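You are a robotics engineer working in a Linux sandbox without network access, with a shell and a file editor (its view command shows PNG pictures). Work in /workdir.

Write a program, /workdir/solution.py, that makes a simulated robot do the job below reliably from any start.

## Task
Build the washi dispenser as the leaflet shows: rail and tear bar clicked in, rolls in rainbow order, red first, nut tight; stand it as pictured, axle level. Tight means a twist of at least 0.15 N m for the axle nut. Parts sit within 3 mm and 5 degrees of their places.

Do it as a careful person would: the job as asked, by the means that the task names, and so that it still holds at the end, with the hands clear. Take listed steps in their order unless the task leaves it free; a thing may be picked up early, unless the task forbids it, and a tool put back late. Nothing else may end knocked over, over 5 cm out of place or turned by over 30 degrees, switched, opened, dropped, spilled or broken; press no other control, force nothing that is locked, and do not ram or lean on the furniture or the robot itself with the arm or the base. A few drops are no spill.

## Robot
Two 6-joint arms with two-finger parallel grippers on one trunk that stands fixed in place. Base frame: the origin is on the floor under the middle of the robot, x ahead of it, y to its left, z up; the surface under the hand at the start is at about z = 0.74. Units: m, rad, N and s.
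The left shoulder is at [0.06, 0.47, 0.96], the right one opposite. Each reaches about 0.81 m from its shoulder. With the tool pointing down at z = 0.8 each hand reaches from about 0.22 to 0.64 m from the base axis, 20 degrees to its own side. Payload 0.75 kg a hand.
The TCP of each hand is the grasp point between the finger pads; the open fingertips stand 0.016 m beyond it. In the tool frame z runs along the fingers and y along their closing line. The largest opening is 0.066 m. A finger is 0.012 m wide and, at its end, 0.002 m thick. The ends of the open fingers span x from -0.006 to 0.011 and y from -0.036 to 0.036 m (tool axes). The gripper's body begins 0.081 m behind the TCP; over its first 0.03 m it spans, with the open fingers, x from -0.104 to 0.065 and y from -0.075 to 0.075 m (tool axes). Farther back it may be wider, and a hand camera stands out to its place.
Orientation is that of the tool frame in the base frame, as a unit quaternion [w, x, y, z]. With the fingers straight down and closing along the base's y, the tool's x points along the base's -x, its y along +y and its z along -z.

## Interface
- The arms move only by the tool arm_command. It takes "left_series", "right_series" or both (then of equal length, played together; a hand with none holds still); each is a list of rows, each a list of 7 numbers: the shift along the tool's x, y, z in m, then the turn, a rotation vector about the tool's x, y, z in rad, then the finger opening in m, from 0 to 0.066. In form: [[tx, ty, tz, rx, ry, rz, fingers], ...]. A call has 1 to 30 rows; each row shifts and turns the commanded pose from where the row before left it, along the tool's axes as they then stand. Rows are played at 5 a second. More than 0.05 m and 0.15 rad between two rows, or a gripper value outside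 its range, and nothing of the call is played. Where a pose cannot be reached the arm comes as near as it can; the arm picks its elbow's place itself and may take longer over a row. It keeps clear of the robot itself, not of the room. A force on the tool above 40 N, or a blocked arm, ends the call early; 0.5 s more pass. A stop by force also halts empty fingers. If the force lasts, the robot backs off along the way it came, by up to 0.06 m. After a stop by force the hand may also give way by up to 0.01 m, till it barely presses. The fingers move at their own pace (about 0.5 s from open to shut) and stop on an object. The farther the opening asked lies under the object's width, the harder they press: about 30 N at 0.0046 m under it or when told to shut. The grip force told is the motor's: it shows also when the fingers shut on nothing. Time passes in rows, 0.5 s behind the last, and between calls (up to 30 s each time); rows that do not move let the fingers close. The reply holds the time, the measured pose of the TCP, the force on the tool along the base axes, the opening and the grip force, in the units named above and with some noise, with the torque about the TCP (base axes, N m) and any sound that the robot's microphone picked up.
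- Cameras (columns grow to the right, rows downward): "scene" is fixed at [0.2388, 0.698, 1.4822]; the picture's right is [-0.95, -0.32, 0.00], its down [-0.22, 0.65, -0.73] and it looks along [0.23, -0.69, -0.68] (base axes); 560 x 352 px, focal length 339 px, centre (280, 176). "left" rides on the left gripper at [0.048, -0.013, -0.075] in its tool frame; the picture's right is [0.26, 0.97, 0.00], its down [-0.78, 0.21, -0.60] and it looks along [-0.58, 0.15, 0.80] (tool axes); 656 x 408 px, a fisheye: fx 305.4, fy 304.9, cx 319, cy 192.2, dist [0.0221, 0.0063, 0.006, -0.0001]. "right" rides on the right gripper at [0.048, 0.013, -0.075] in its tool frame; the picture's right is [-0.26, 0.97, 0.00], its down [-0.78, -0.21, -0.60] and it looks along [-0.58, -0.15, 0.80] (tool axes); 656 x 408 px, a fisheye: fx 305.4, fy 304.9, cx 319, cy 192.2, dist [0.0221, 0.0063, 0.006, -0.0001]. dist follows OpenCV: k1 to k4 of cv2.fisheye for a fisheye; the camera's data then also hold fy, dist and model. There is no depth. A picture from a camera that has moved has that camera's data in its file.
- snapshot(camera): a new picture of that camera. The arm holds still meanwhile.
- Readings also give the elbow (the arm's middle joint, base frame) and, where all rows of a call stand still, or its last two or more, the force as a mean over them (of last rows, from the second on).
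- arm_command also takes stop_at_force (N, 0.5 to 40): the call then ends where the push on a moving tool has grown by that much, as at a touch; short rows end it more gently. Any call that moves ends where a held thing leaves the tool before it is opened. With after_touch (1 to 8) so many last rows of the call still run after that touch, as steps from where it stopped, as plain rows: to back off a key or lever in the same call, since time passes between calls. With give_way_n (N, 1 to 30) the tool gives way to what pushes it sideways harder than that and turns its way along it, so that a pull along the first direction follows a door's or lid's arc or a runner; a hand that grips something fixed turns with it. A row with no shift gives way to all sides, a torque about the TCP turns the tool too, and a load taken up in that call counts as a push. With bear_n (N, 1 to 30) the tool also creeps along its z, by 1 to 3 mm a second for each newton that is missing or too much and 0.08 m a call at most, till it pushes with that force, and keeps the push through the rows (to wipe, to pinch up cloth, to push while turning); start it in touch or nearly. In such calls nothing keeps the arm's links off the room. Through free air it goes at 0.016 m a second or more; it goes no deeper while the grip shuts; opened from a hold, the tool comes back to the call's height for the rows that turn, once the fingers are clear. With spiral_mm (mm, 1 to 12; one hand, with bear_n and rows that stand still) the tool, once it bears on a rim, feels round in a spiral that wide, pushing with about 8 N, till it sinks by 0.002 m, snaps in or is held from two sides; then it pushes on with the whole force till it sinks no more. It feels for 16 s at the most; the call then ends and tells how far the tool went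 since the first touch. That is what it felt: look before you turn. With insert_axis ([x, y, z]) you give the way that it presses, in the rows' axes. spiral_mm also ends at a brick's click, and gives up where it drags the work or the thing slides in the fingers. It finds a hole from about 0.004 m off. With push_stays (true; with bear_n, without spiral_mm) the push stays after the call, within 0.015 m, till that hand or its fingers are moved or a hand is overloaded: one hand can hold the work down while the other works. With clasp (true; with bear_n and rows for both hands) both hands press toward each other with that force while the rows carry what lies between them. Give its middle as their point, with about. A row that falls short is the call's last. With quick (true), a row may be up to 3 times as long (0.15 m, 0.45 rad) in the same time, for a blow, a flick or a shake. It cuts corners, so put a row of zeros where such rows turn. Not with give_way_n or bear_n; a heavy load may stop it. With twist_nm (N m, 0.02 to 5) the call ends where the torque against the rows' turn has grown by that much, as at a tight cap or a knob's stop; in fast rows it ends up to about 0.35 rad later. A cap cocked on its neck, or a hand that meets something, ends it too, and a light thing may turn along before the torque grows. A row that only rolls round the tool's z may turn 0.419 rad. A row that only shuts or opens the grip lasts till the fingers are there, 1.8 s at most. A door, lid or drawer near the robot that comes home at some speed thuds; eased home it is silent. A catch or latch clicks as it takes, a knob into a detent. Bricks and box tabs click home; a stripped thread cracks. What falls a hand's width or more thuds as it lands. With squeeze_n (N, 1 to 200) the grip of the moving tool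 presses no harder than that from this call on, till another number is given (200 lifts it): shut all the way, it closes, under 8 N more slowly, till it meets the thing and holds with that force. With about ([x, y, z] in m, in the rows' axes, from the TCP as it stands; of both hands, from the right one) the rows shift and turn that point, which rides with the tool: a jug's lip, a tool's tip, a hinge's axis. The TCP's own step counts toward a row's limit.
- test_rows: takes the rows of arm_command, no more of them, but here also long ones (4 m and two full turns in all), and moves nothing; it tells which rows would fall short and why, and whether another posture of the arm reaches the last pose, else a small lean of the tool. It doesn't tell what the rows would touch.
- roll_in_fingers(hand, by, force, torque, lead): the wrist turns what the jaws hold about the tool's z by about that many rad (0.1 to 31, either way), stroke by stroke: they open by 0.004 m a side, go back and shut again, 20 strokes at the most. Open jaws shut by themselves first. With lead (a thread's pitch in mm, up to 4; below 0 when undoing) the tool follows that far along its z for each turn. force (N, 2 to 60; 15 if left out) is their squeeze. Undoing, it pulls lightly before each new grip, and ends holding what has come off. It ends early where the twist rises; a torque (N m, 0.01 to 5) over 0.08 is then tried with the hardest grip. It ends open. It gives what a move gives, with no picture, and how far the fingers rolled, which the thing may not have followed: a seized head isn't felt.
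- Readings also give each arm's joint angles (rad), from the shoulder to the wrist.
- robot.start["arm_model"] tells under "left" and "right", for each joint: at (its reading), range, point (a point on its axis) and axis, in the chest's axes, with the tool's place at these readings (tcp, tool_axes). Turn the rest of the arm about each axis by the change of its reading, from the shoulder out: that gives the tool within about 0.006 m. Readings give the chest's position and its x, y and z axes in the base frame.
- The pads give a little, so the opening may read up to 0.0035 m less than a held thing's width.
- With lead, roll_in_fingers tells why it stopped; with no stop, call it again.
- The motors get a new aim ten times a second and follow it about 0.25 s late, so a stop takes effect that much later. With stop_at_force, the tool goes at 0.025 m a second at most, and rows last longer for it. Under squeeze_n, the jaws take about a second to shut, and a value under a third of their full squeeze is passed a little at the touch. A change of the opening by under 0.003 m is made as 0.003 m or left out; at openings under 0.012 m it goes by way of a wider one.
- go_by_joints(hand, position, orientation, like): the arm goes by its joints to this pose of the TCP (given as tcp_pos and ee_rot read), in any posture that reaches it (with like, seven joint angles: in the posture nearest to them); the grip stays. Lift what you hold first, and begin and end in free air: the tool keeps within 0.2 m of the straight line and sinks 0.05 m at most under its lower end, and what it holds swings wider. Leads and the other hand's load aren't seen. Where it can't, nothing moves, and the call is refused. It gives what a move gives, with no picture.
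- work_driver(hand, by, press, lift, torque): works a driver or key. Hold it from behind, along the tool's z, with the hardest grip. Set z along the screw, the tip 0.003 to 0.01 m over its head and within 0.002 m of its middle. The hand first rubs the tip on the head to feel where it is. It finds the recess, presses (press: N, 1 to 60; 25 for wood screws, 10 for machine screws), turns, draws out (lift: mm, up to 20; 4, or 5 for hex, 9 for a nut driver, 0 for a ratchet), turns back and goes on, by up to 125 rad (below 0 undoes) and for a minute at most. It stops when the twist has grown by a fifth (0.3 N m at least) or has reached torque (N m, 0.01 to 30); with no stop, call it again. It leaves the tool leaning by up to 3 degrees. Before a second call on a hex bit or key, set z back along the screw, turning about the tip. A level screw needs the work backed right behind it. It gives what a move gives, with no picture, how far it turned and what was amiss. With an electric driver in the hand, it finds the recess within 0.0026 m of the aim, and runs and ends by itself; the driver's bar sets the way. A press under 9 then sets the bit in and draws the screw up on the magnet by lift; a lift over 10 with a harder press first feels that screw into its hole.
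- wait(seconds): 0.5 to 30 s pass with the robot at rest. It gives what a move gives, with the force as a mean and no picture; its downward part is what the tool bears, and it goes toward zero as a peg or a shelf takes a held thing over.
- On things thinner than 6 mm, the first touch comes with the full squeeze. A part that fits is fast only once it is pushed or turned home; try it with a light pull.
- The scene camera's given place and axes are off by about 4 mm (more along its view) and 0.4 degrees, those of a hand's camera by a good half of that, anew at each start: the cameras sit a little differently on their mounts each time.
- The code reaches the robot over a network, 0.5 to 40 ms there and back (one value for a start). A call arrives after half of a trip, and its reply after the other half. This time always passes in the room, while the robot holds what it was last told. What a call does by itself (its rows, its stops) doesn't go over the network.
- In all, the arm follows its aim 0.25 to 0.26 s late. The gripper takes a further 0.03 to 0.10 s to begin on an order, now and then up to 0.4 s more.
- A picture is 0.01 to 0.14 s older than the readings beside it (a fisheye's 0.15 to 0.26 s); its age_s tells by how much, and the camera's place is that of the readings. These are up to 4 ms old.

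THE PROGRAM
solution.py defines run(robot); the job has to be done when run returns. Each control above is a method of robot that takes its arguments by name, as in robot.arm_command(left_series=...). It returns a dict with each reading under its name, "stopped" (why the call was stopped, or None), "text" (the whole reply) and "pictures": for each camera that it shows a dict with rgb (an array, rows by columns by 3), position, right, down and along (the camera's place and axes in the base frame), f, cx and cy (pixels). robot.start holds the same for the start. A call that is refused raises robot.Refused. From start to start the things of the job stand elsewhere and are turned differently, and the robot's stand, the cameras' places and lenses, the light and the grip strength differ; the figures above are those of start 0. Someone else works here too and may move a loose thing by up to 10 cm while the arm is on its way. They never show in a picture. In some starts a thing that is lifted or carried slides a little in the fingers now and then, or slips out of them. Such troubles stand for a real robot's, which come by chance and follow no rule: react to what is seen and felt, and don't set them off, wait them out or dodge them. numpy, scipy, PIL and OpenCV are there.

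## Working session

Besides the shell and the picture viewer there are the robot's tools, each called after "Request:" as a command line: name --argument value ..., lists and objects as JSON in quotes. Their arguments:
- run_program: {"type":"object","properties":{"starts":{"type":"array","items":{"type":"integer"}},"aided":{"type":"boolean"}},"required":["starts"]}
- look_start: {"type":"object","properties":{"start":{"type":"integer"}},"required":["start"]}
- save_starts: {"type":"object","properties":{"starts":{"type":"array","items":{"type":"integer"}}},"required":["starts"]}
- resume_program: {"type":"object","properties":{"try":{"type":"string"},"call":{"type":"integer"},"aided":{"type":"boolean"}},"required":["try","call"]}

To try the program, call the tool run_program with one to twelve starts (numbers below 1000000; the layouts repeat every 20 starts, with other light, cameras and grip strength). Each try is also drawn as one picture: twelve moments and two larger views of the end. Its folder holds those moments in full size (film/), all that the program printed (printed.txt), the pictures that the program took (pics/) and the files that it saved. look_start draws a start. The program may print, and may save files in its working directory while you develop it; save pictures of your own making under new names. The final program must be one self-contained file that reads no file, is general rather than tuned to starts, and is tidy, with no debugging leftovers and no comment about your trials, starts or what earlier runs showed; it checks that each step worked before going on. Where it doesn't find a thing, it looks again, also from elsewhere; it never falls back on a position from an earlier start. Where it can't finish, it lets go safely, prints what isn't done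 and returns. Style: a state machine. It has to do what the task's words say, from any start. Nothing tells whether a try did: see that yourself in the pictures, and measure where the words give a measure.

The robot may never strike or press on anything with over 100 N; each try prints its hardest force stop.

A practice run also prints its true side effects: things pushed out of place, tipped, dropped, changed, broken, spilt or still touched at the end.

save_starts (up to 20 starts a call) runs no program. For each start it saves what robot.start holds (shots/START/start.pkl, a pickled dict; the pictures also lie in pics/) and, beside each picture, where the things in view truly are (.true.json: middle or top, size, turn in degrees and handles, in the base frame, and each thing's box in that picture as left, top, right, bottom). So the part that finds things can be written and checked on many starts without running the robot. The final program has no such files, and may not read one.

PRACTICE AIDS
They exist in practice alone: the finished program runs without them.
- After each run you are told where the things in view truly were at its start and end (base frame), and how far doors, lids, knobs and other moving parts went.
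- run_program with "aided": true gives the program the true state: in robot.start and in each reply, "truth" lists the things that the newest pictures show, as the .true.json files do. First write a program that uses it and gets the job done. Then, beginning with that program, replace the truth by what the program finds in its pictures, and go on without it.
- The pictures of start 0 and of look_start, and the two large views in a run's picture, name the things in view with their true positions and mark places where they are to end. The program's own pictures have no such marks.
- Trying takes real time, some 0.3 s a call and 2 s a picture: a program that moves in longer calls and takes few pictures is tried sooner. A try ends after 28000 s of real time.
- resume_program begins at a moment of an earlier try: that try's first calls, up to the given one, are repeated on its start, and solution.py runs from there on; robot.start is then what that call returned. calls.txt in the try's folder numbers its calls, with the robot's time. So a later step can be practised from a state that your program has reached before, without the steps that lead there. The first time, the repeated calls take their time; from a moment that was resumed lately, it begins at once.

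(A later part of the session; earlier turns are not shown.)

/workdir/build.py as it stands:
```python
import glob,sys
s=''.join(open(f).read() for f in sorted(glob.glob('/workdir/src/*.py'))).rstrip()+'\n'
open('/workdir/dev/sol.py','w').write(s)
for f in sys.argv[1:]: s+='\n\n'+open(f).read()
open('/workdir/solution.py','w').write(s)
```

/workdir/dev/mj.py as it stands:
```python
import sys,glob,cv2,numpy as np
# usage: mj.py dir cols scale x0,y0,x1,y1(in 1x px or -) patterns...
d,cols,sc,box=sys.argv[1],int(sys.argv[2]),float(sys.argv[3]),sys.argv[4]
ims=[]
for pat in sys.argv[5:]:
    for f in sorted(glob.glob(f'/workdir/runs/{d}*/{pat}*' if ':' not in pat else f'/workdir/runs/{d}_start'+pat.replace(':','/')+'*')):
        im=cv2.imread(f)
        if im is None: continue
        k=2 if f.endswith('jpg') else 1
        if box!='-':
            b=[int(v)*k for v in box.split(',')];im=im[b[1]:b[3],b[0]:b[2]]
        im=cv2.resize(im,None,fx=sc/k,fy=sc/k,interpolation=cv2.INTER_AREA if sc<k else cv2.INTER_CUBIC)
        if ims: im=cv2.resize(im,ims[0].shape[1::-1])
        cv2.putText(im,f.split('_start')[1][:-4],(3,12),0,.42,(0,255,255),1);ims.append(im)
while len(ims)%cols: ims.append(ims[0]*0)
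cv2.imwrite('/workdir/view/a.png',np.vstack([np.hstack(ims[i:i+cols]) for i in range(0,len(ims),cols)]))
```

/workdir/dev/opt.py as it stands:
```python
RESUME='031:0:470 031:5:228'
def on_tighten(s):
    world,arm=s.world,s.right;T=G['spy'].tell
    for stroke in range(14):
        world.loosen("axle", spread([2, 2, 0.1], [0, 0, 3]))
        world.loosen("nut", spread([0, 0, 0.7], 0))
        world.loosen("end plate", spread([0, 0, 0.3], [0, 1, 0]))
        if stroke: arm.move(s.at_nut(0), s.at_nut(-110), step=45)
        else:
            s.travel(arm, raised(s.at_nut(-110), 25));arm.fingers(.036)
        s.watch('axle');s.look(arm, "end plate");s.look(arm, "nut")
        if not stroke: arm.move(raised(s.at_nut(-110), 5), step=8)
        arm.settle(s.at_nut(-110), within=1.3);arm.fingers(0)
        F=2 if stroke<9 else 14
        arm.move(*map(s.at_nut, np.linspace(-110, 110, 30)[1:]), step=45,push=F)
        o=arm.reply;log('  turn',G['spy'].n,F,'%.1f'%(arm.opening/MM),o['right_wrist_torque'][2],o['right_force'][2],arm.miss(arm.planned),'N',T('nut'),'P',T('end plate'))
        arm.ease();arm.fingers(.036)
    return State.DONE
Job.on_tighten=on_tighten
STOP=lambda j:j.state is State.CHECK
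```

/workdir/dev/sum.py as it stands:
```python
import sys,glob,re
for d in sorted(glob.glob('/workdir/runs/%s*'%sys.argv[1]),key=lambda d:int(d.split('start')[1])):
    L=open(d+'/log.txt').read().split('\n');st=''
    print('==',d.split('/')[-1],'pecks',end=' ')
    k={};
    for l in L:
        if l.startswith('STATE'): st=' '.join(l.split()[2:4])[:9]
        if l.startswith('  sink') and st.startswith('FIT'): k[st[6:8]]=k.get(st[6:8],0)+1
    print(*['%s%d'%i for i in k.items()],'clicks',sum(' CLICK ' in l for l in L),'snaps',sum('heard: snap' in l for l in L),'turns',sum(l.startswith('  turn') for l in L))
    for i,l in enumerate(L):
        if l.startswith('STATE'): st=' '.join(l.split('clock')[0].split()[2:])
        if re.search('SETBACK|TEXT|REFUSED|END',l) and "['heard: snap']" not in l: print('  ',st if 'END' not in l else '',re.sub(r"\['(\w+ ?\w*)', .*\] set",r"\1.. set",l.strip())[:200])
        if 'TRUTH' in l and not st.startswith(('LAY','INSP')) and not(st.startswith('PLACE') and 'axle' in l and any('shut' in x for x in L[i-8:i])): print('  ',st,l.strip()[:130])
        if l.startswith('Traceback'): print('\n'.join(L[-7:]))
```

```bash
cd /workdir; echo "MOST=4" > dev/opt.py; python3 build.py dev/trace.py dev/opt.py
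```

```text
(no output)
```

Request:
run_program --starts '[0,3,5,11,13,16,2,8]' --aided true

```text
start 0: the program ran to its end; ended at 1023 s after 670 calls; force stops 0; side effects: none; picture: runs/034_start0/film.png
truly, at the start (base frame, m): dispenser axle middle [0.535, -0.073, 0.8], turned -170.0 degrees; red striped washi roll middle [0.493, 0.269, 0.753], turned 5.0 degrees; orange striped washi roll middle [0.427, 0.307, 0.753], turned -69.0 degrees; yellow striped washi roll middle [0.558, 0.22, 0.753], turned 90.0 degrees; green striped washi roll middle [0.618, 0.31, 0.753], turned 14.0 degrees; blue striped washi roll middle [0.481, 0.396, 0.753], turned -123.0 degrees; purple striped washi roll middle [0.427, 0.206, 0.753], turned 68.0 degrees; end plate middle [0.45, -0.227, 0.762], turned -90.0 degrees; tear bar middle [0.57, -0.311, 0.8], turned -90.0 degrees; foot rail middle [0.57, -0.213, 0.8], turned -90.0 degrees; axle nut middle [0.476, -0.334, 0.751], turned -134.0 degrees; dispenser parts tray middle [0.5, -0.263, 0.755], turned -90.0 degrees; tape tray middle [0.507, 0.298, 0.745], turned -90.0 degrees
truly, at the end (base frame, m): dispenser axle middle [0.428, -0.016, 0.768], turned -90.0 degrees; red striped washi roll middle [0.472, -0.032, 0.771], turned -91.0 degrees; orange striped washi roll middle [0.457, -0.032, 0.771], turned -87.0 degrees; yellow striped washi roll middle [0.442, -0.032, 0.77], turned 91.0 degrees; green striped washi roll middle [0.427, -0.032, 0.77], turned -91.0 degrees; blue striped washi roll middle [0.412, -0.032, 0.77], turned -89.0 degrees; purple striped washi roll middle [0.397, -0.032, 0.77], turned 91.0 degrees; end plate middle [0.383, -0.016, 0.768], turned -90.0 degrees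; tear bar middle [0.433, 0.02, 0.775], turned -90.0 degrees; foot rail middle [0.433, 0.007, 0.752], turned -89.0 degrees; axle nut middle [0.373, -0.032, 0.77], turned 89.0 degrees; dispenser parts tray middle [0.499, -0.263, 0.755], turned -90.0 degrees; tape tray middle [0.507, 0.298, 0.745], turned -90.0 degrees
The dispenser is built and stands with its axle level.

start 3: the program ran to its end; ended at 998 s after 641 calls; force stops 0; side effects: none; picture: runs/034_start3/film.png
truly, at the start (base frame, m): dispenser axle middle [0.451, 0.061, 0.8], turned -21.0 degrees; red striped washi roll middle [0.451, 0.259, 0.753], turned 87.0 degrees; orange striped washi roll middle [0.351, 0.263, 0.753], turned 87.0 degrees; yellow striped washi roll middle [0.422, 0.176, 0.753], turned -154.0 degrees; green striped washi roll middle [0.383, 0.338, 0.753], turned 122.0 degrees; blue striped washi roll middle [0.455, 0.337, 0.753], turned 87.0 degrees; purple striped washi roll middle [0.286, 0.207, 0.753], turned -24.0 degrees; end plate middle [0.349, -0.17, 0.762], turned -97.0 degrees; tear bar middle [0.458, -0.268, 0.8], turned -97.0 degrees; foot rail middle [0.47, -0.17, 0.8], turned -97.0 degrees; axle nut middle [0.491, -0.288, 0.751], turned 72.0 degrees; tape tray middle [0.401, 0.261, 0.745], turned -93.0 degrees; dispenser parts tray middle [0.394, -0.211, 0.755], turned -97.0 degrees; dispenser leaflet middle [0.687, -0.023, 0.873], turned -93.0 degrees
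truly, at the end (base frame, m): dispenser axle middle [0.347, -0.002, 0.768], turned -91.0 degrees; red striped washi roll middle [0.391, -0.018, 0.77], turned 90.0 degrees; orange striped washi roll middle [0.376, -0.018, 0.77], turned 90.0 degrees; yellow striped washi roll middle [0.361, -0.018, 0.77], turned 88.0 degrees; green striped washi roll middle [0.346, -0.018, 0.77], turned 89.0 degrees; blue striped washi roll middle [0.331, -0.018, 0.77], turned 90.0 degrees; purple striped washi roll middle [0.315, -0.017, 0.77], turned -91.0 degrees; end plate middle [0.302, -0.001, 0.768], turned -91.0 degrees; tear bar middle [0.352, 0.034, 0.775], turned -91.0 degrees; foot rail middle [0.352, 0.021, 0.752], turned -90.0 degrees; axle nut middle [0.292, -0.017, 0.771], turned -94.0 degrees; dispenser parts tray middle [0.394, -0.211, 0.755], turned -97.0 degrees; tape tray middle [0.4, 0.261, 0.745], turned -93.0 degrees
The dispenser is built and stands with its axle level.

start 5: the program ran to its end; ended at 1074 s after 682 calls; force stops 0; side effects: none; picture: runs/034_start5/film.png
truly, at the start (base frame, m): dispenser axle middle [0.535, -0.079, 0.8], turned 83.0 degrees; red striped washi roll middle [0.582, 0.118, 0.753], turned 9.0 degrees; orange striped washi roll middle [0.495, 0.154, 0.753], turned -92.0 degrees; yellow striped washi roll middle [0.489, 0.069, 0.753], turned 132.0 degrees; green striped washi roll middle [0.418, 0.115, 0.753], turned -179.0 degrees; blue striped washi roll middle [0.565, 0.221, 0.753], turned 69.0 degrees; purple striped washi roll middle [0.358, 0.107, 0.753], turned 101.0 degrees; end plate middle [0.448, -0.258, 0.762], turned -99.0 degrees; tear bar middle [0.553, -0.361, 0.8], turned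 -99.0 degrees; foot rail middle [0.569, -0.263, 0.8], turned -99.0 degrees; axle nut middle [0.519, -0.32, 0.751], turned 7.0 degrees; tape tray middle [0.468, 0.149, 0.745], turned -86.0 degrees; dispenser parts tray middle [0.492, -0.302, 0.755], turned -99.0 degrees
truly, at the end (base frame, m): dispenser axle middle [0.42, -0.061, 0.768], turned -90.0 degrees; red striped washi roll middle [0.464, -0.077, 0.771], turned -91.0 degrees; orange striped washi roll middle [0.449, -0.077, 0.77], turned -82.0 degrees; yellow striped washi roll middle [0.434, -0.077, 0.77], turned 89.0 degrees; green striped washi roll middle [0.419, -0.077, 0.77], turned 90.0 degrees; blue striped washi roll middle [0.404, -0.077, 0.77], turned -97.0 degrees; purple striped washi roll middle [0.389, -0.077, 0.77], turned 92.0 degrees; end plate middle [0.375, -0.061, 0.768], turned -90.0 degrees; tear bar middle [0.424, -0.025, 0.775], turned -90.0 degrees; foot rail middle [0.425, -0.039, 0.752], turned -89.0 degrees; axle nut middle [0.365, -0.077, 0.77], turned -91.0 degrees; tape tray middle [0.468, 0.149, 0.745], turned -86.0 degrees; dispenser parts tray middle [0.491, -0.301, 0.755], turned -99.0 degrees
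The dispenser is built and stands with its axle level.

start 11: the program ran to its end; ended at 979 s after 631 calls; force stops 0; side effects: none; picture: runs/034_start11/film.png
truly, at the start (base frame, m): dispenser axle middle [0.547, -0.035, 0.8], turned -37.0 degrees; red striped washi roll middle [0.374, 0.234, 0.753], turned 29.0 degrees; orange striped washi roll middle [0.472, 0.331, 0.753], turned -10.0 degrees; yellow striped washi roll middle [0.589, 0.408, 0.753], turned 80.0 degrees; green striped washi roll middle [0.4, 0.352, 0.753], turned -50.0 degrees; blue striped washi roll middle [0.498, 0.436, 0.753], turned 22.0 degrees; purple striped washi roll middle [0.47, 0.237, 0.753], turned -156.0 degrees; end plate middle [0.444, -0.244, 0.762], turned -95.0 degrees; tear bar middle [0.557, -0.338, 0.8], turned -95.0 degrees; foot rail middle [0.565, -0.24, 0.8], turned -95.0 degrees; axle nut middle [0.517, -0.281, 0.751], turned 145.0 degrees; dispenser parts tray middle [0.491, -0.284, 0.755], turned -95.0 degrees; tape tray middle [0.483, 0.335, 0.745], turned -91.0 degrees
truly, at the end (base frame, m): dispenser axle middle [0.503, -0.017, 0.8], turned -90.0 degrees; red striped washi roll middle [0.506, -0.033, 0.756], turned 85.0 degrees; orange striped washi roll middle [0.506, -0.033, 0.771], turned -101.0 degrees; yellow striped washi roll middle [0.506, -0.033, 0.786], turned 0.0 degrees; green striped washi roll middle [0.506, -0.033, 0.801], turned -153.0 degrees; blue striped washi roll middle [0.506, -0.033, 0.816], turned -117.0 degrees; purple striped washi roll middle [0.506, -0.033, 0.831], turned -173.0 degrees; end plate middle [0.503, -0.017, 0.845], turned -89.0 degrees; tear bar middle [0.509, 0.019, 0.796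], turned -90.0 degrees; foot rail middle [0.487, 0.006, 0.796], turned -144.0 degrees; axle nut middle [0.506, -0.033, 0.855], turned 43.0 degrees; dispenser leaflet middle [0.763, 0.038, 0.873], turned -93.0 degrees; dispenser parts tray middle [0.491, -0.283, 0.755], turned -95.0 degrees; tape tray middle [0.483, 0.335, 0.745], turned -91.0 degrees
halt

start 13: the program ran to its end; ended at 1067 s after 686 calls; force stops 0; side effects: none; picture: runs/034_start13/film.png
truly, at the start (base frame, m): dispenser axle middle [0.342, -0.051, 0.8], turned -35.0 degrees; red striped washi roll middle [0.529, 0.199, 0.753], turned -175.0 degrees; orange striped washi roll middle [0.315, 0.161, 0.753], turned 168.0 degrees; yellow striped washi roll middle [0.531, 0.119, 0.753], turned -53.0 degrees; green striped washi roll middle [0.34, 0.265, 0.753], turned 59.0 degrees; blue striped washi roll middle [0.434, 0.316, 0.753], turned -22.0 degrees; purple striped washi roll middle [0.394, 0.152, 0.753], turned 155.0 degrees; end plate middle [0.389, -0.232, 0.762], turned -91.0 degrees; tear bar middle [0.507, -0.32, 0.8], turned -91.0 degrees; foot rail middle [0.51, -0.221, 0.8], turned -91.0 degrees; axle nut middle [0.498, -0.283, 0.751], turned -132.0 degrees; tape tray middle [0.433, 0.223, 0.745], turned -96.0 degrees; dispenser parts tray middle [0.438, -0.269, 0.755], turned -91.0 degrees
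truly, at the end (base frame, m): dispenser axle middle [0.371, -0.024, 0.768], turned -91.0 degrees; red striped washi roll middle [0.414, -0.041, 0.77], turned 88.0 degrees; orange striped washi roll middle [0.399, -0.04, 0.77], turned 88.0 degrees; yellow striped washi roll middle [0.384, -0.04, 0.77], turned -91.0 degrees; green striped washi roll middle [0.369, -0.04, 0.77], turned 90.0 degrees; blue striped washi roll middle [0.354, -0.039, 0.77], turned -92.0 degrees; purple striped washi roll middle [0.339, -0.039, 0.77], turned 88.0 degrees; end plate middle [0.326, -0.023, 0.768], turned -91.0 degrees; tear bar middle [0.376, 0.012, 0.775], turned -91.0 degrees; foot rail middle [0.376, -0.002, 0.752], turned -91.0 degrees; axle nut middle [0.315, -0.038, 0.771], turned 89.0 degrees; tape tray middle [0.433, 0.223, 0.745], turned -96.0 degrees; dispenser parts tray middle [0.438, -0.269, 0.755], turned -91.0 degrees
The dispenser is built and stands with its axle level.

start 16: the program ran to its end; ended at 1028 s after 656 calls; force stops 0; side effects: none; picture: runs/034_start16/film.png
truly, at the start (base frame, m): dispenser axle middle [0.292, 0.053, 0.8], turned 136.0 degrees; red striped washi roll middle [0.394, 0.304, 0.753], turned 95.0 degrees; orange striped washi roll middle [0.28, 0.311, 0.753], turned 101.0 degrees; yellow striped washi roll middle [0.418, 0.238, 0.753], turned 122.0 degrees; green striped washi roll middle [0.287, 0.372, 0.753], turned 95.0 degrees; blue striped washi roll middle [0.382, 0.391, 0.753], turned 85.0 degrees; purple striped washi roll middle [0.32, 0.242, 0.753], turned 86.0 degrees; end plate middle [0.302, -0.228, 0.762], turned -91.0 degrees; tear bar middle [0.421, -0.314, 0.8], turned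 -91.0 degrees; foot rail middle [0.422, -0.216, 0.8], turned -91.0 degrees; axle nut middle [0.435, -0.355, 0.751], turned -151.0 degrees; dispenser parts tray middle [0.351, -0.265, 0.755], turned -91.0 degrees; tape tray middle [0.344, 0.299, 0.745], turned -85.0 degrees; dispenser leaflet middle [0.63, 0.031, 0.873], turned -92.0 degrees
truly, at the end (base frame, m): dispenser axle middle [0.348, -0.009, 0.768], turned -90.0 degrees; red striped washi roll middle [0.392, -0.025, 0.77], turned 90.0 degrees; orange striped washi roll middle [0.377, -0.025, 0.77], turned 90.0 degrees; yellow striped washi roll middle [0.362, -0.025, 0.77], turned 90.0 degrees; green striped washi roll middle [0.347, -0.025, 0.77], turned 90.0 degrees; blue striped washi roll middle [0.332, -0.025, 0.77], turned 89.0 degrees; purple striped washi roll middle [0.317, -0.025, 0.771], turned 90.0 degrees; end plate middle [0.303, -0.01, 0.768], turned -90.0 degrees; tear bar middle [0.353, 0.027, 0.774], turned -90.0 degrees; foot rail middle [0.353, 0.013, 0.752], turned -90.0 degrees; axle nut middle [0.293, -0.025, 0.772], turned 91.0 degrees; dispenser parts tray middle [0.351, -0.265, 0.755], turned -91.0 degrees; tape tray middle [0.344, 0.299, 0.745], turned -85.0 degrees
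The dispenser is built and stands with its axle level.

start 2: the program ran to its end; ended at 1136 s after 718 calls; force stops 0; side effects: none; picture: runs/034_start2/film.png
truly, at the start (base frame, m): dispenser axle middle [0.542, 0.027, 0.8], turned -24.0 degrees; red striped washi roll middle [0.521, 0.215, 0.753], turned 130.0 degrees; orange striped washi roll middle [0.42, 0.29, 0.753], turned -115.0 degrees; yellow striped washi roll middle [0.404, 0.216, 0.753], turned 37.0 degrees; green striped washi roll middle [0.535, 0.374, 0.753], turned 40.0 degrees; blue striped washi roll middle [0.335, 0.346, 0.753], turned 100.0 degrees; purple striped washi roll middle [0.328, 0.209, 0.753], turned -16.0 degrees; end plate middle [0.381, -0.191, 0.762], turned -86.0 degrees; tear bar middle [0.507, -0.267, 0.8], turned -86.0 degrees; foot rail middle [0.5, -0.168, 0.8], turned -86.0 degrees; axle nut middle [0.335, -0.387, 0.745], turned -134.0 degrees; dispenser parts tray middle [0.434, -0.223, 0.755], turned -86.0 degrees; tape tray middle [0.438, 0.292, 0.745], turned -102.0 degrees; dispenser leaflet middle [0.729, 0.028, 0.873], turned -89.0 degrees
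truly, at the end (base frame, m): dispenser axle middle [0.359, -0.016, 0.768], turned -89.0 degrees; red striped washi roll middle [0.403, -0.031, 0.771], turned 91.0 degrees; orange striped washi roll middle [0.388, -0.032, 0.77], turned 81.0 degrees; yellow striped washi roll middle [0.373, -0.032, 0.77], turned -90.0 degrees; green striped washi roll middle [0.358, -0.032, 0.77], turned -89.0 degrees; blue striped washi roll middle [0.343, -0.032, 0.77], turned 92.0 degrees; purple striped washi roll middle [0.328, -0.032, 0.77], turned -91.0 degrees; end plate middle [0.314, -0.016, 0.768], turned -89.0 degrees; tear bar middle [0.363, 0.02, 0.775], turned -89.0 degrees; foot rail middle [0.364, 0.007, 0.752], turned -89.0 degrees; axle nut middle [0.304, -0.032, 0.77], turned 91.0 degrees; dispenser parts tray middle [0.433, -0.224, 0.755], turned -85.0 degrees; tape tray middle [0.438, 0.292, 0.745], turned -102.0 degrees
The dispenser is built and stands with its axle level.

start 8: the program ran to its end; ended at 945 s after 666 calls; force stops 0; side effects: wd end is still touched; picture: runs/034_start8/film.png
truly, at the start (base frame, m): dispenser axle middle [0.411, 0.012, 0.8], turned 88.0 degrees; red striped washi roll middle [0.527, 0.273, 0.753], turned 31.0 degrees; orange striped washi roll middle [0.333, 0.299, 0.753], turned -123.0 degrees; yellow striped washi roll middle [0.513, 0.192, 0.753], turned 74.0 degrees; green striped washi roll middle [0.423, 0.357, 0.753], turned 3.0 degrees; blue striped washi roll middle [0.495, 0.357, 0.753], turned 129.0 degrees; purple striped washi roll middle [0.389, 0.174, 0.753], turned 97.0 degrees; end plate middle [0.392, -0.232, 0.762], turned -96.0 degrees; tear bar middle [0.504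, -0.328, 0.8], turned -96.0 degrees; foot rail middle [0.513, -0.23, 0.8], turned -96.0 degrees; axle nut middle [0.461, -0.17, 0.751], turned 65.0 degrees; tape tray middle [0.429, 0.258, 0.745], turned -83.0 degrees; dispenser parts tray middle [0.439, -0.272, 0.755], turned -96.0 degrees; dispenser leaflet middle [0.709, 0.03, 0.873], turned -89.0 degrees
truly, at the end (base frame, m): dispenser axle middle [0.381, -0.072, 0.8], turned -87.0 degrees; red striped washi roll middle [0.386, -0.089, 0.756], turned -4.0 degrees; orange striped washi roll middle [0.385, -0.089, 0.771], turned -154.0 degrees; yellow striped washi roll middle [0.386, -0.089, 0.786], turned 45.0 degrees; green striped washi roll middle [0.385, -0.089, 0.801], turned 9.0 degrees; blue striped washi roll middle [0.386, -0.089, 0.816], turned 111.0 degrees; purple striped washi roll middle [0.386, -0.089, 0.831], turned 102.0 degrees; end plate middle [0.382, -0.072, 0.847], turned -86.0 degrees; tear bar middle [0.385, -0.036, 0.796], turned -86.0 degrees; foot rail middle [0.364, -0.051, 0.796], turned -144.0 degrees; axle nut middle [0.385, -0.088, 0.861], turned 53.0 degrees; dispenser parts tray middle [0.438, -0.272, 0.755], turned -96.0 degrees; tape tray middle [0.429, 0.258, 0.745], turned -83.0 degrees; dispenser leaflet middle [0.709, 0.03, 0.873], turned -89.0 degrees
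halt
```

```bash
cd /workdir; cp -r src old/src_034; python3 dev/sum.py 034
```

```text
== 034_start0 pecks fo5 te4 re1 or1 ye1 gr1 bl1 pu1 en2 nu2 clicks 0 snaps 2 turns 14
   TIGHTEN [] TRUTH moved #543 axle [0.402, -0.019, 0.801] -61.0 -> [0.406, -0.023] yaw -58.0 tilt 0 z [0.74, 0.861]
   TIGHTEN [] #597 TEXT ['stopped in row 14 (right hand): the torque grew by the amount asked']
   TIGHTEN [] #604 TEXT ['stopped in row 5 (right hand): the torque grew by the amount asked']
   MAKE_ROOM [] TRUTH moved #639 axle [0.407, -0.027, 0.801] -63.0 -> [0.406, -0.03] yaw -63.0 tilt 1 z [0.751, 0.874]
   MAKE_ROOM [] TRUTH moved #640 axle [0.406, -0.03, 0.812] -63.0 -> [0.514, -0.02] yaw -91.0 tilt 1 z [0.749, 0.872]
   MAKE_ROOM [] TRUTH moved #642 axle [0.514, -0.02, 0.811] -91.0 -> [0.514, -0.022] yaw -91.0 tilt 1 z [0.74, 0.863]
    END #670 [] setbacks 0 clock 1023 real 1737
== 034_start2 pecks fo2 te2 re1 or1 ye1 gr1 bl1 pu1 en2 nu1 clicks 0 snaps 2 turns 14
   FIT ['orange'] SETBACK #246 the left hand does not get to its place ['[0.345, -0.033] yaw -123.0 tilt 1 z [0.841, 0.857]'] @ settle < thread < on_fit
   TIGHTEN [] TRUTH moved #526 axle [0.336, -0.02, 0.8] -49.0 -> [0.346, -0.032] yaw -60.0 tilt 0 z [0.74, 0.861]
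   TIGHTEN [] SETBACK #526 the left hand has not got the end plate [] @ hold_dispenser < on_tighten
   TIGHTEN [] TRUTH moved #545 axle [0.346, -0.032, 0.8] -60.0 -> [0.353, -0.042] yaw -67.0 tilt 0 z [0.74, 0.861]
   TIGHTEN [] SETBACK #545 the left hand has not got the end plate [] @ hold_dispenser < on_tighten
   TIGHTEN [] TRUTH moved #587 axle [0.355, -0.038, 0.8] -67.0 -> [0.361, -0.04] yaw -73.0 tilt 0 z [0.74, 0.861]
   TIGHTEN [] TRUTH moved #589 axle [0.36, -0.042, 0.801] -73.0 -> [0.361, -0.046] yaw -71.0 tilt 0 z [0.74, 0.861]
   TIGHTEN [] #649 TEXT ['stopped in row 15 (right hand): the torque grew by the amount asked']
   TIGHTEN [] #657 TEXT ['stopped in row 5 (right hand): the torque grew by the amount asked']
   MAKE_ROOM [] TRUTH moved #688 axle [0.359, -0.047, 0.8] -76.0 -> [0.358, -0.05] yaw -75.0 tilt 1 z [0.751, 0.873]
   MAKE_ROOM [] TRUTH moved #689 axle [0.358, -0.05, 0.812] -75.0 -> [0.445, -0.015] yaw -90.0 tilt 2 z [0.75, 0.873]
   MAKE_ROOM [] TRUTH moved #691 axle [0.445, -0.015, 0.811] -90.0 -> [0.445, -0.016] yaw -90.0 tilt 1 z [0.742, 0.865]
    END #718 [] setbacks 3 clock 1136 real 1931
== 034_start3 pecks fo2 te2 re1 or1 ye1 gr1 bl1 pu1 en2 nu2 clicks 0 snaps 2 turns 14
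   FIT ['nut'] TRUTH moved #449 axle [0.317, 0.003, 0.802] -51.0 -> [0.317, 0.003] yaw -51.0 tilt 1 z [0.746, 0.868]
   FIT ['nut'] TRUTH moved #451 axle [0.318, 0.003, 0.804] -51.0 -> [0.317, 0.003] yaw -51.0 tilt 1 z [0.747, 0.869]
   FIT ['nut'] TRUTH moved #455 axle [0.317, 0.001, 0.805] -51.0 -> [0.32, 0.005] yaw -51.0 tilt 1 z [0.748, 0.87]
   FIT ['nut'] TRUTH moved #458 axle [0.32, 0.005, 0.809] -51.0 -> [0.321, 0.008] yaw -50.0 tilt 1 z [0.743, 0.866]
   FIT ['nut'] TRUTH moved #459 axle [0.321, 0.008, 0.805] -50.0 -> [0.319, 0.005] yaw -50.0 tilt 1 z [0.74, 0.862]
   TIGHTEN [] #571 TEXT ['stopped in row 15 (right hand): the torque grew by the amount asked']
   TIGHTEN [] #579 TEXT ['stopped in row 17 (right hand): the torque grew by the amount asked']
   MAKE_ROOM [] TRUTH moved #615 axle [0.325, 0.012, 0.8] -52.0 -> [0.325, 0.01] yaw -52.0 tilt 1 z [0.752, 0.874]
   MAKE_ROOM [] TRUTH moved #616 axle [0.325, 0.01, 0.813] -52.0 -> [0.436, -0.002] yaw -91.0 tilt 1 z [0.75, 0.872]
   MAKE_ROOM [] TRUTH moved #618 axle [0.436, -0.002, 0.811] -91.0 -> [0.435, -0.003] yaw -91.0 tilt 1 z [0.742, 0.864]
    END #641 [] setbacks 0 clock 998 real 1856
== 034_start5 pecks fo2 te2 re1 or1 ye1 gr1 bl1 pu1 en3 nu3 clicks 0 snaps 2 turns 14
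   FIT ['orange'] TRUTH moved #228 axle [0.395, -0.069, 0.801] -56.0 -> [0.398, -0.073] yaw -55.0 tilt 0 z [0.74, 0.861]
   FIT ['green'] TRUTH moved #304 axle [0.397, -0.07, 0.8] -55.0 -> [0.4, -0.073] yaw -55.0 tilt 0 z [0.74, 0.861]
   TIGHTEN [] TRUTH moved #528 axle [0.392, -0.059, 0.8] -56.0 -> [0.398, -0.067] yaw -59.0 tilt 0 z [0.74, 0.861]
   TIGHTEN [] #614 TEXT ['stopped in row 18 (right hand): the torque grew by the amount asked']
   TIGHTEN [] #621 TEXT ['stopped in row 5 (right hand): the torque grew by the amount asked']
   MAKE_ROOM [] TRUTH moved #652 axle [0.402, -0.064, 0.801] -68.0 -> [0.401, -0.064] yaw -67.0 tilt 1 z [0.753, 0.875]
   MAKE_ROOM [] TRUTH moved #653 axle [0.401, -0.064, 0.814] -67.0 -> [0.505, -0.058] yaw -92.0 tilt 1 z [0.75, 0.874]
   MAKE_ROOM [] TRUTH moved #655 axle [0.505, -0.058, 0.812] -92.0 -> [0.506, -0.059] yaw -92.0 tilt 1 z [0.744, 0.867]
   MAKE_ROOM [] TRUTH moved #656 axle [0.506, -0.059, 0.805] -92.0 -> [0.506, -0.058] yaw -92.0 tilt 1 z [0.74, 0.862]
    END #682 [] setbacks 0 clock 1074 real 1855
== 034_start8 pecks fo2 te2 re1 or1 ye1 gr1 bl1 pu1 en2 nu1 clicks 0 snaps 2 turns 0
   TIGHTEN [] TRUTH moved #488 axle [0.344, -0.023, 0.8] -53.0 -> [0.378, -0.05] yaw -79.0 tilt 0 z [0.74, 0.861]
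   TIGHTEN [] #488 TEXT ['stopped in row 1 (left hand): the held thing left the tool']
   TIGHTEN [] SETBACK #488 the left hand was stopped: stopped in row 1 (left  [] @ check < send < fingers < hold_dispenser < on_tighten
   TIGHTEN [] SETBACK #545 the axle is nowhere to be seen [] @ find < track < look_down < hold_dispenser < on_tighten
   TIGHTEN [] SETBACK #600 the axle is nowhere to be seen [] @ find < track < look_down < hold_dispenser < on_tighten
   TIGHTEN [] SETBACK #648 the dispenser has moved [] @ look_down < hold_dispenser < on_tighten
   TIGHTEN [] TRUTH moved #666 axle [0.378, -0.05, 0.8] -79.0 -> [0.381, -0.072] yaw -87.0 tilt 0 z [0.74, 0.861]
   TIGHTEN [] SETBACK #666 the left hand has not got the end plate [] @ hold_dispenser < on_tighten
    END #666 [] setbacks 5 clock 945 real 1185
== 034_start11 pecks fo3 te2 re1 or1 ye1 gr1 bl1 pu1 en2 nu1 clicks 0 snaps 2 turns 14
   TIGHTEN [] TRUTH moved #466 axle [0.395, -0.019, 0.8] -50.0 -> [0.403, -0.023] yaw -55.0 tilt 0 z [0.74, 0.861]
   TIGHTEN [] #466 TEXT ['heard: pop']
   TIGHTEN [] TRUTH moved #536 axle [0.402, -0.022, 0.802] -56.0 -> [0.406, -0.025] yaw -58.0 tilt 2 z [0.74, 0.864]
   TIGHTEN [] #536 TEXT ['stopped in row 18 (right hand): the torque grew by the amount asked']
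   TIGHTEN [] #544 TEXT ['stopped in row 4 (right hand): the torque grew by the amount asked']
   MAKE_ROOM [] TRUTH moved #576 axle [0.405, -0.025, 0.801] -59.0 -> [0.404, -0.028] yaw -59.0 tilt 1 z [0.751, 0.874]
   MAKE_ROOM [] TRUTH moved #577 axle [0.404, -0.028, 0.812] -59.0 -> [0.499, -0.017] yaw -90.0 tilt 2 z [0.75, 0.873]
   MAKE_ROOM [] TRUTH moved #579 axle [0.499, -0.017, 0.811] -90.0 -> [0.502, -0.018] yaw -90.0 tilt 1 z [0.742, 0.864]
   LAY_DOWN [] SETBACK #591 the dispenser has moved [] @ on_lay_down
   INSPECT [] SETBACK #601 the axle is not level [] @ on_inspect
   LAY_DOWN [] SETBACK #611 the dispenser has moved [] @ on_lay_down
   INSPECT [] SETBACK #621 the axle is not level [] @ on_inspect
   LAY_DOWN [] SETBACK #631 the dispenser has moved [] @ on_lay_down
    END #631 [] setbacks 5 clock 979 real 1675
== 034_start13 pecks fo3 te3 re1 or1 ye1 gr1 bl1 pu1 en2 nu1 clicks 1 snaps 2 turns 15
   TIGHTEN [] #567 TEXT ['stopped in row 16 (right hand): the torque grew by the amount asked']
   TIGHTEN [] TRUTH moved #577 axle [0.344, -0.013, 0.802] -54.0 -> [0.342, -0.027] yaw -61.0 tilt 2 z [0.74, 0.864]
   TIGHTEN [] #577 TEXT ['stopped in row 12 (right hand): the held thing left the tool']
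   TIGHTEN [] SETBACK #577 the right hand was stopped: stopped in row 12 (rig [] @ check < send < follow < move < turn_nut < on_tighten
   TIGHTEN [] TRUTH moved #597 axle [0.341, -0.026, 0.8] -61.0 -> [0.351, -0.041] yaw -69.0 tilt 0 z [0.74, 0.861]
   TIGHTEN [] SETBACK #597 the left hand has not got the end plate [] @ hold_dispenser < on_tighten
   TIGHTEN [] #622 TEXT ['stopped in row 3 (right hand): the torque grew by the amount asked']
   TIGHTEN [] #628 TEXT ['stopped in row 3 (right hand): the torque grew by the amount asked']
   MAKE_ROOM [] TRUTH moved #659 axle [0.352, -0.045, 0.8] -75.0 -> [0.349, -0.049] yaw -74.0 tilt 1 z [0.751, 0.874]
   MAKE_ROOM [] TRUTH moved #660 axle [0.349, -0.049, 0.813] -74.0 -> [0.453, -0.028] yaw -92.0 tilt 1 z [0.749, 0.873]
   MAKE_ROOM [] TRUTH moved #662 axle [0.453, -0.028, 0.811] -92.0 -> [0.455, -0.029] yaw -92.0 tilt 1 z [0.741, 0.864]
   MAKE_ROOM [] TRUTH moved #663 axle [0.455, -0.029, 0.803] -92.0 -> [0.458, -0.027] yaw -92.0 tilt 0 z [0.74, 0.862]
    END #686 [] setbacks 2 clock 1067 real 1849
== 034_start16 pecks fo2 te3 re1 or1 ye1 gr1 bl1 pu1 en2 nu1 clicks 0 snaps 2 turns 14
   PLACE_BASE ['foot rail'] #69 TEXT ['stopped in row 17 (right hand): the held thing left the tool']
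   PLACE_BASE ['foot rail'] SETBACK #69 the right hand was stopped: stopped in row 17 (rig ['[0.3, 0.048] yaw 169.0 tilt 1 z [0.74, 0.862]'] @ check < send < follow < move < shift < on_place_base
   TIGHTEN [] TRUTH moved #564 axle [0.317, -0.007, 0.801] -49.0 -> [0.32, -0.01] yaw -54.0 tilt 0 z [0.74, 0.861]
   TIGHTEN [] TRUTH moved #565 axle [0.32, -0.01, 0.801] -54.0 -> [0.325, -0.011] yaw -53.0 tilt 0 z [0.74, 0.861]
   TIGHTEN [] #588 TEXT ['stopped in row 17 (right hand): the torque grew by the amount asked']
   TIGHTEN [] #595 TEXT ['stopped in row 3 (right hand): the torque grew by the amount asked']
   MAKE_ROOM [] TRUTH moved #626 axle [0.328, -0.012, 0.801] -56.0 -> [0.326, -0.015] yaw -56.0 tilt 1 z [0.751, 0.873]
   MAKE_ROOM [] TRUTH moved #627 axle [0.326, -0.015, 0.812] -56.0 -> [0.435, -0.011] yaw -91.0 tilt 1 z [0.751, 0.873]
   MAKE_ROOM [] TRUTH moved #629 axle [0.435, -0.011, 0.812] -91.0 -> [0.436, -0.011] yaw -90.0 tilt 0 z [0.745, 0.866]
   MAKE_ROOM [] TRUTH moved #630 axle [0.436, -0.011, 0.805] -90.0 -> [0.437, -0.012] yaw -91.0 tilt 0 z [0.74, 0.861]
    END #656 [] setbacks 1 clock 1028 real 1789
```

View /workdir/runs/034_start3/film.png

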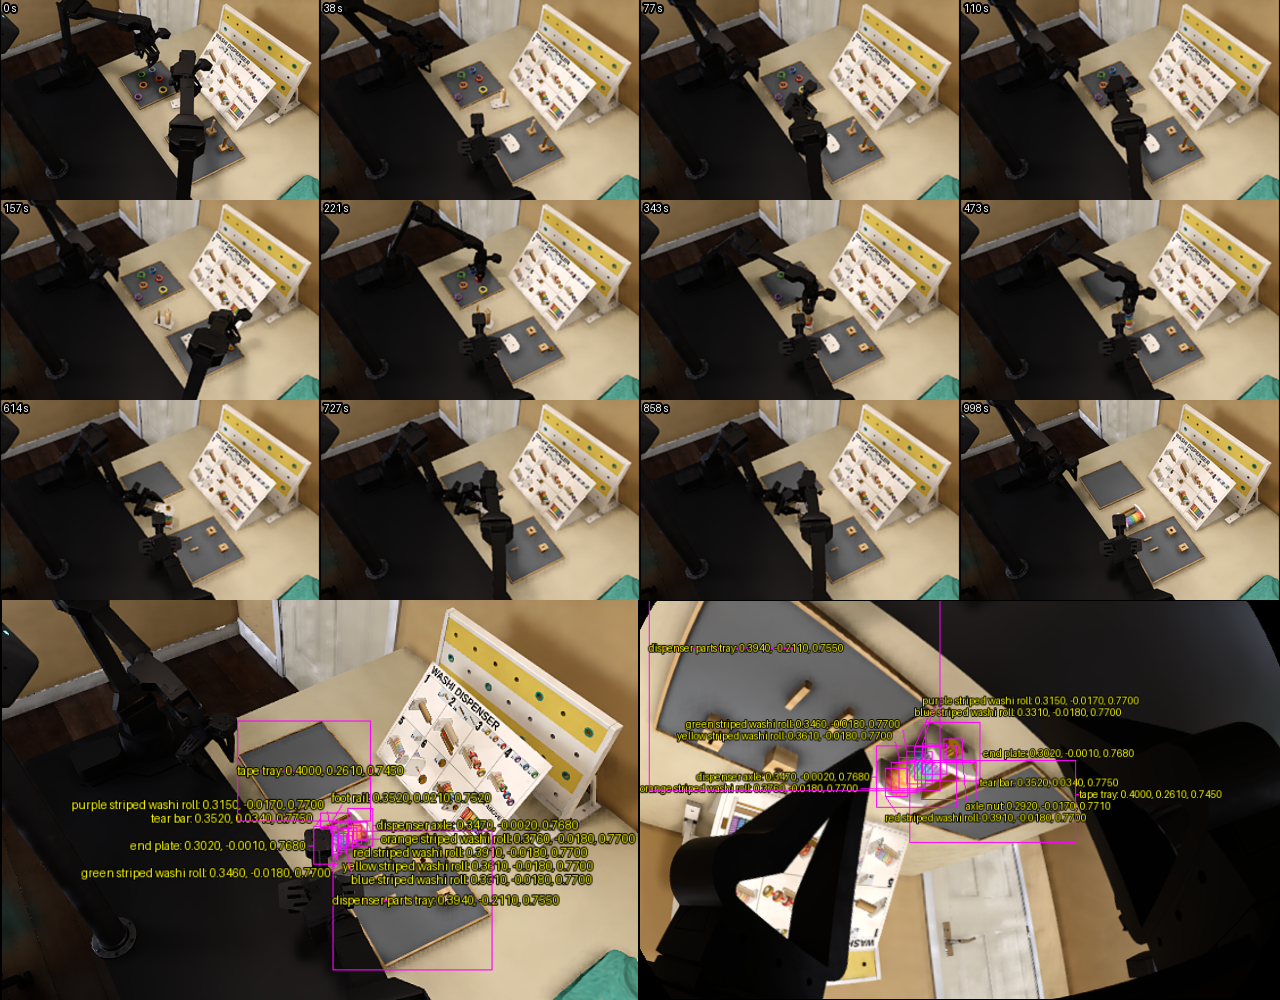

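```bash
cd /workdir; for s in 8 2 11 0; do echo == $s; awk '/STATE.*TIGHTEN/{f=1} f{print; n++} n>14{exit}' runs/034_start$s/log.txt | cut -c1-200; done; ls runs/034_start8/film runs/034_start8/pics | head -30
```

```text
== 8
STATE #479 TIGHTEN [] clock 641 real 853 cpu 33
  see 479 l axle True 174/0.73/0.3 g0  [356.8 -30.  740. ][  0.1  -0.1 -53. ] [0.344, -0.023] yaw -53.0 tilt 0 z [0.74, 0.861]
  see 479 r axle True 64/0.93/0.3 g0  [356.8 -30.  740. ][  0.1  -0.1 -52.9] [0.344, -0.023] yaw -53.0 tilt 0 z [0.74, 0.861]
  settle 484 l [-5.1  2.6 -2.9] -> [-0.9  0.3 -0. ] 2
  settle 487 l [ 0.8 -0.4  4.7] -> [ 0.7 -0.2  0.2] 2
   TRUTH moved #488 axle [0.344, -0.023, 0.8] -53.0 -> [0.378, -0.05] yaw -79.0 tilt 0 z [0.74, 0.861]
   #488 TEXT ['stopped in row 1 (left hand): the held thing left the tool']
SETBACK #488 the left hand was stopped: stopped in row 1 (left  [] @ check < send < fingers < hold_dispenser < on_tighten
STATE #488 RECOVER [] clock 658 real 867 cpu 34
STATE #495 TIGHTEN [] clock 669 real 877 cpu 34
  see 497 l axle False 177/0.20/1.6 g1  [356.8 -30.  740. ][  0.1  -0.1 -52.9] [0.378, -0.05] yaw -79.0 tilt 0 z [0.74, 0.861]
  see 498 r axle False 54/0.10/1.9 g1  [356.8 -30.  740. ][  0.1  -0.1 -52.9] [0.378, -0.05] yaw -79.0 tilt 0 z [0.74, 0.861]
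  see 500 r axle False 98/0.23/1.4 g0  [356.8 -30.  740. ][  0.1  -0.1 -52.9] [0.378, -0.05] yaw -79.0 tilt 0 z [0.74, 0.861]
  see 502 r axle None 110/0.21/3.4 g1  [356.8 -30.  740. ][  0.1  -0.1 -52.9] [0.378, -0.05] yaw -79.0 tilt 0 z [0.74, 0.861]
  see 504 r axle False 70/0.24/1.6 g1  [356.8 -30.  740. ][  0.1  -0.1 -52.9] [0.378, -0.05] yaw -79.0 tilt 0 z [0.74, 0.861]
== 2
STATE #518 TIGHTEN [] clock 704 real 949 cpu 37
  see 518 l axle True 180/0.74/0.3 g0  [355.6 -33.2 739.7][  0.   -0.1 -50.5] [0.336, -0.02] yaw -49.0 tilt 0 z [0.74, 0.861]
  see 518 r axle True 60/0.94/0.4 g0  [355.6 -33.1 739.7][  0.   -0.1 -50.5] [0.336, -0.02] yaw -49.0 tilt 0 z [0.74, 0.861]
  settle 523 l [ 1.7  8.2 -2.3] -> [ 0.3  0.5 -0.6] 2
  settle 525 l [1.  1.5 4.6] -> [-0.2  1.1 -0.4] 1
   TRUTH moved #526 axle [0.336, -0.02, 0.8] -49.0 -> [0.346, -0.032] yaw -60.0 tilt 0 z [0.74, 0.861]
  shut 526 l 50.2 31.8
SETBACK #526 the left hand has not got the end plate [] @ hold_dispenser < on_tighten
STATE #526 RECOVER [] clock 720 real 962 cpu 37
STATE #533 TIGHTEN [] clock 731 real 975 cpu 38
  see 535 l axle True 171/0.71/4.2 g1  [361.9 -44.9 739.7][  0.   -0.1 -60.6] [0.346, -0.032] yaw -60.0 tilt 0 z [0.74, 0.861]
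  see 536 r axle True 53/0.93/1.7 g0  [362.8 -46.7 739.7][  0.   -0.1 -60.9] [0.346, -0.032] yaw -60.0 tilt 0 z [0.74, 0.861]
  settle 541 l [1.  1.  8.7] -> [ 1.4 -0.   0. ] 2
  settle 544 l [3.2 1.9 6.9] -> [0.3 0.8 0.3] 2
   TRUTH moved #545 axle [0.346, -0.032, 0.8] -60.0 -> [0.353, -0.042] yaw -67.0 tilt 0 z [0.74, 0.861]
== 11
STATE #441 TIGHTEN [] clock 578 real 797 cpu 36
  see 441 l axle True 172/0.73/0.2 g0  [404.4 -30.5 739.2][  0.   -0.2 -50.9] [0.394, -0.019] yaw -50.0 tilt 0 z [0.74, 0.861]
  see 441 r axle True 68/0.94/0.3 g0  [404.4 -30.6 739.2][  0.   -0.2 -50.9] [0.394, -0.019] yaw -50.0 tilt 0 z [0.74, 0.861]
  settle 447 l [ 2.5  3.7 -5.2] -> [-0.4  0.1 -0.9] 3
  settle 449 l [1.7 0.3 5.9] -> [-0.5 -0.8  0.6] 1
  shut 450 l 54.9 33.0
  see 454 r end plate True 95/0.66/2.4 g0 a [  0.    0.2 103.9][ 0.3 -0.6  0. ] [0.395, -0.018] yaw -50.0 tilt 1 z [0.842, 0.853]
  see 454 r nut True 58/0.82/2.3 g0 a [ -0.5   0.1 115.8][-0.2 -0.3  0. ] [0.407, -0.029] yaw -145.0 tilt 0 z [0.856, 0.867]
  settle 457 r [-3.6 -2.7 15.8] -> [0.7 0.9 1.1] 3
  shut 458 r 22.6 32.8
  turn 460 (0.17, 220) False by 215 34.6 [-0.02, 0.02, 0.04] [5.3, 7.6, -0.4] [0.407, -0.029] yaw -2.0 tilt 0 z [0.855, 0.867]
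  see 463 r end plate True 92/0.70/3.2 g0 a [  0.7   1.1 105.7][ 0.4 -0.5 -0. ] [0.395, -0.018] yaw -50.0 tilt 1 z [0.844, 0.855]
  see 463 r nut True 58/0.76/1.7 g0 a [ -0.5   0.1 115.1][-0.2 -0.4  0. ] [0.407, -0.029] yaw -1.0 tilt 0 z [0.855, 0.866]
  settle 464 r [-1.7 -1.8  1.1] -> [-0.2 -0.3 -1. ] 1
  shut 465 r 22.2 32.9
== 0
STATE #501 TIGHTEN [] clock 652 real 869 cpu 39
  see 501 l axle True 171/0.77/0.1 g0  [407.9 -30.5 740.3][  0.1  -0.1 -53.4] [0.395, -0.02] yaw -53.0 tilt 0 z [0.74, 0.861]
  see 501 r axle True 63/0.94/0.4 g0  [408.  -30.6 740.3][  0.1  -0.1 -53.4] [0.395, -0.02] yaw -53.0 tilt 0 z [0.74, 0.861]
  settle 506 l [-9.2  3.2 -4.8] -> [-0.7 -0.2 -0.6] 2
  settle 508 l [1.  0.4 4.3] -> [-0.2 -0.5 -0.7] 1
  shut 509 l 54.9 30.2
  see 513 r end plate True 91/0.78/2.5 g0 a [ -0.    0.2 104. ][-0.3  0.2 -0. ] [0.397, -0.019] yaw -53.0 tilt 1 z [0.843, 0.853]
  see 513 r nut True 58/0.73/1.7 g0 a [ -0.3  -0.1 116.2][0.1 0.2 0. ] [0.408, -0.03] yaw -70.0 tilt 0 z [0.856, 0.867]
  settle 515 r [-4.  -2.7 19.4] -> [ 0.7  0.9 -0.7] 2
  shut 516 r 22.6 30.2
  turn 518 (0.17, 220) False by 215 34.5 [-0.02, -0.08, 0.08] [6.7, 7.3, -1.0] [0.408, -0.03] yaw 77.0 tilt 0 z [0.855, 0.866]
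  see 521 r end plate True 87/0.73/2.9 g0 a [  0.7   0.7 105.8][-0.3  0.  -0. ] [0.397, -0.019] yaw -53.0 tilt 1 z [0.844, 0.855]
  see 521 r nut True 58/0.71/2.0 g0 a [ -0.3  -0.1 115.1][0.3 0.  0. ] [0.408, -0.03] yaw 77.0 tilt 0 z [0.855, 0.866]
  settle 524 r [-1.  -2.7  0.3] -> [ 0.4 -0.   0.8] 3
  shut 525 r 22.7 29.4
runs/034_start8/film:
00_0s.png
01_38s.png
02_75s.png
03_119s.png
04_169s.png
05_237s.png
06_300s.png
07_414s.png
08_568s.png
09_704s.png
10_825s.png
11_945s.png

runs/034_start8/pics:
000_left.json
000_left.png
000_right.json
000_right.png
000_scene.json
000_scene.png
001_left.json
001_left.png
002_right.json
002_right.png
004_right.json
004_right.png
007_right.json
007_right.png
010_right.json
```

```bash
cd /workdir; python3 dev/mj.py 034 2 1 - 0:v0513_r_end 0:v0600_r_end 11:v0454_r_end 13:v0573_r_end 13:v0574_r_end 13:v0571_r_end 13:v0570_r_end; awk '/STATE.*TIGHTEN/{f=1} f{print}' runs/034_start13/log.txt | grep -E "turn|shut.* l|TEXT|TRUTH|SETB" | cut -c1-170
```

```text
  shut 477 l 55.2 26.6
  turn 486 (0.17, 220) False by 214 34.6 [-0.03, 0.06, 0.08] [4.9, 5.6, -1.6] [0.353, -0.03] yaw 22.0 tilt 0 z [0.855, 0.866]
  turn 493 (0.17, 220) False by 216 33.6 [-0.08, -0.03, 0.02] [3.9, 6.9, -0.9] [0.355, -0.029] yaw 166.0 tilt 0 z [0.855, 0.866]
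  turn 500 (0.17, 220) False by 214 33.8 [-0.01, 0.07, 0.01] [-0.9, -0.8, 0.0] [0.355, -0.029] yaw -48.0 tilt 0 z [0.854, 0.865]
  turn 508 (0.17, 220) False by 215 33.8 [-0.06, 0.13, -0.02] [0.9, 0.6, 0.0] [0.355, -0.029] yaw 97.0 tilt 0 z [0.854, 0.865]
  turn 518 (0.17, 220) False by 215 33.6 [0.03, 0.08, -0.02] [0.5, 1.2, -0.5] [0.356, -0.028] yaw -118.0 tilt 1 z [0.854, 0.865]
  turn 525 (0.17, 220) False by 215 34.3 [-0.02, 0.01, 0.0] [0.8, 0.7, 0.6] [0.357, -0.028] yaw 26.0 tilt 1 z [0.853, 0.864]
  turn 534 (0.17, 220) False by 215 34.3 [-0.03, 0.01, 0.06] [4.5, 7.9, -1.6] [0.356, -0.027] yaw 175.0 tilt 1 z [0.852, 0.864]
  turn 541 (0.17, 220) False by 215 34.3 [-0.09, -0.02, 0.03] [3.9, 4.8, -0.7] [0.356, -0.027] yaw -37.0 tilt 1 z [0.853, 0.865]
  turn 548 (0.17, 220) False by 215 34.3 [0.08, -0.02, 0.04] [4.2, 5.8, -1.2] [0.356, -0.027] yaw 113.0 tilt 1 z [0.853, 0.864]
  turn 558 (0.17, 220) False by 215 34.3 [-0.03, 0.02, -0.01] [0.8, 0.5, 0.3] [0.356, -0.027] yaw -97.0 tilt 1 z [0.853, 0.864]
   #567 TEXT ['stopped in row 16 (right hand): the torque grew by the amount asked']
  turn 568 (0.17, 220) True by 120 33.6 [0.01, 0.06, -0.05] [-0.4, -1.3, 0.1] [0.356, -0.027] yaw 151.0 tilt 1 z [0.852, 0.864]
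   TRUTH moved #577 axle [0.344, -0.013, 0.802] -54.0 -> [0.342, -0.027] yaw -61.0 tilt 2 z [0.74, 0.864]
   #577 TEXT ['stopped in row 12 (right hand): the held thing left the tool']
SETBACK #577 the right hand was stopped: stopped in row 12 (rig [] @ check < send < follow < move < turn_nut < on_tighten
   TRUTH moved #597 axle [0.341, -0.026, 0.8] -61.0 -> [0.351, -0.041] yaw -69.0 tilt 0 z [0.74, 0.861]
  shut 597 l 49.4 25.6
SETBACK #597 the left hand has not got the end plate [] @ hold_dispenser < on_tighten
  shut 614 l 55.2 26.0
   #622 TEXT ['stopped in row 3 (right hand): the torque grew by the amount asked']
  turn 623 (0.17, 220) True by 4 33.6 [-0.03, 0.06, -0.09] [1.6, 3.9, 0.2] [0.36, -0.056] yaw 120.0 tilt 1 z [0.85, 0.861]
   #628 TEXT ['stopped in row 3 (right hand): the torque grew by the amount asked']
  turn 629 (0.17, 220) True by 3 34.6 [0.02, 0.03, -0.08] [2.5, 3.6, 1.4] [0.36, -0.057] yaw 116.0 tilt 0 z [0.85, 0.861]
  turn 636 (0.34, 50) False by 48 33.6 [-0.01, 0.05, 0.01] [0.3, 0.4, 0.1] [0.359, -0.059] yaw 105.0 tilt 0 z [0.85, 0.861]
  turn 642 (0.34, 50) False by 48 33.6 [0.0, 0.03, 0.03] [1.0, 0.2, -0.2] [0.359, -0.06] yaw 104.0 tilt 0 z [0.85, 0.861]
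   TRUTH moved #659 axle [0.352, -0.045, 0.8] -75.0 -> [0.349, -0.049] yaw -74.0 tilt 1 z [0.751, 0.874]
   TRUTH moved #660 axle [0.349, -0.049, 0.813] -74.0 -> [0.453, -0.028] yaw -92.0 tilt 1 z [0.749, 0.873]
   TRUTH moved #662 axle [0.453, -0.028, 0.811] -92.0 -> [0.455, -0.029] yaw -92.0 tilt 1 z [0.741, 0.864]
   TRUTH moved #663 axle [0.455, -0.029, 0.803] -92.0 -> [0.458, -0.027] yaw -92.0 tilt 0 z [0.74, 0.862]
   TRUTH moved #678 axle [0.458, -0.026, 0.8] -92.0 -> [0.413, -0.026] yaw -92.0 tilt 34 z [0.74, 0.872]
   TRUTH moved #679 axle [0.413, -0.026, 0.806] -92.0 -> [0.37, -0.024] yaw -91.0 tilt 89 z [0.74, 0.798]
```

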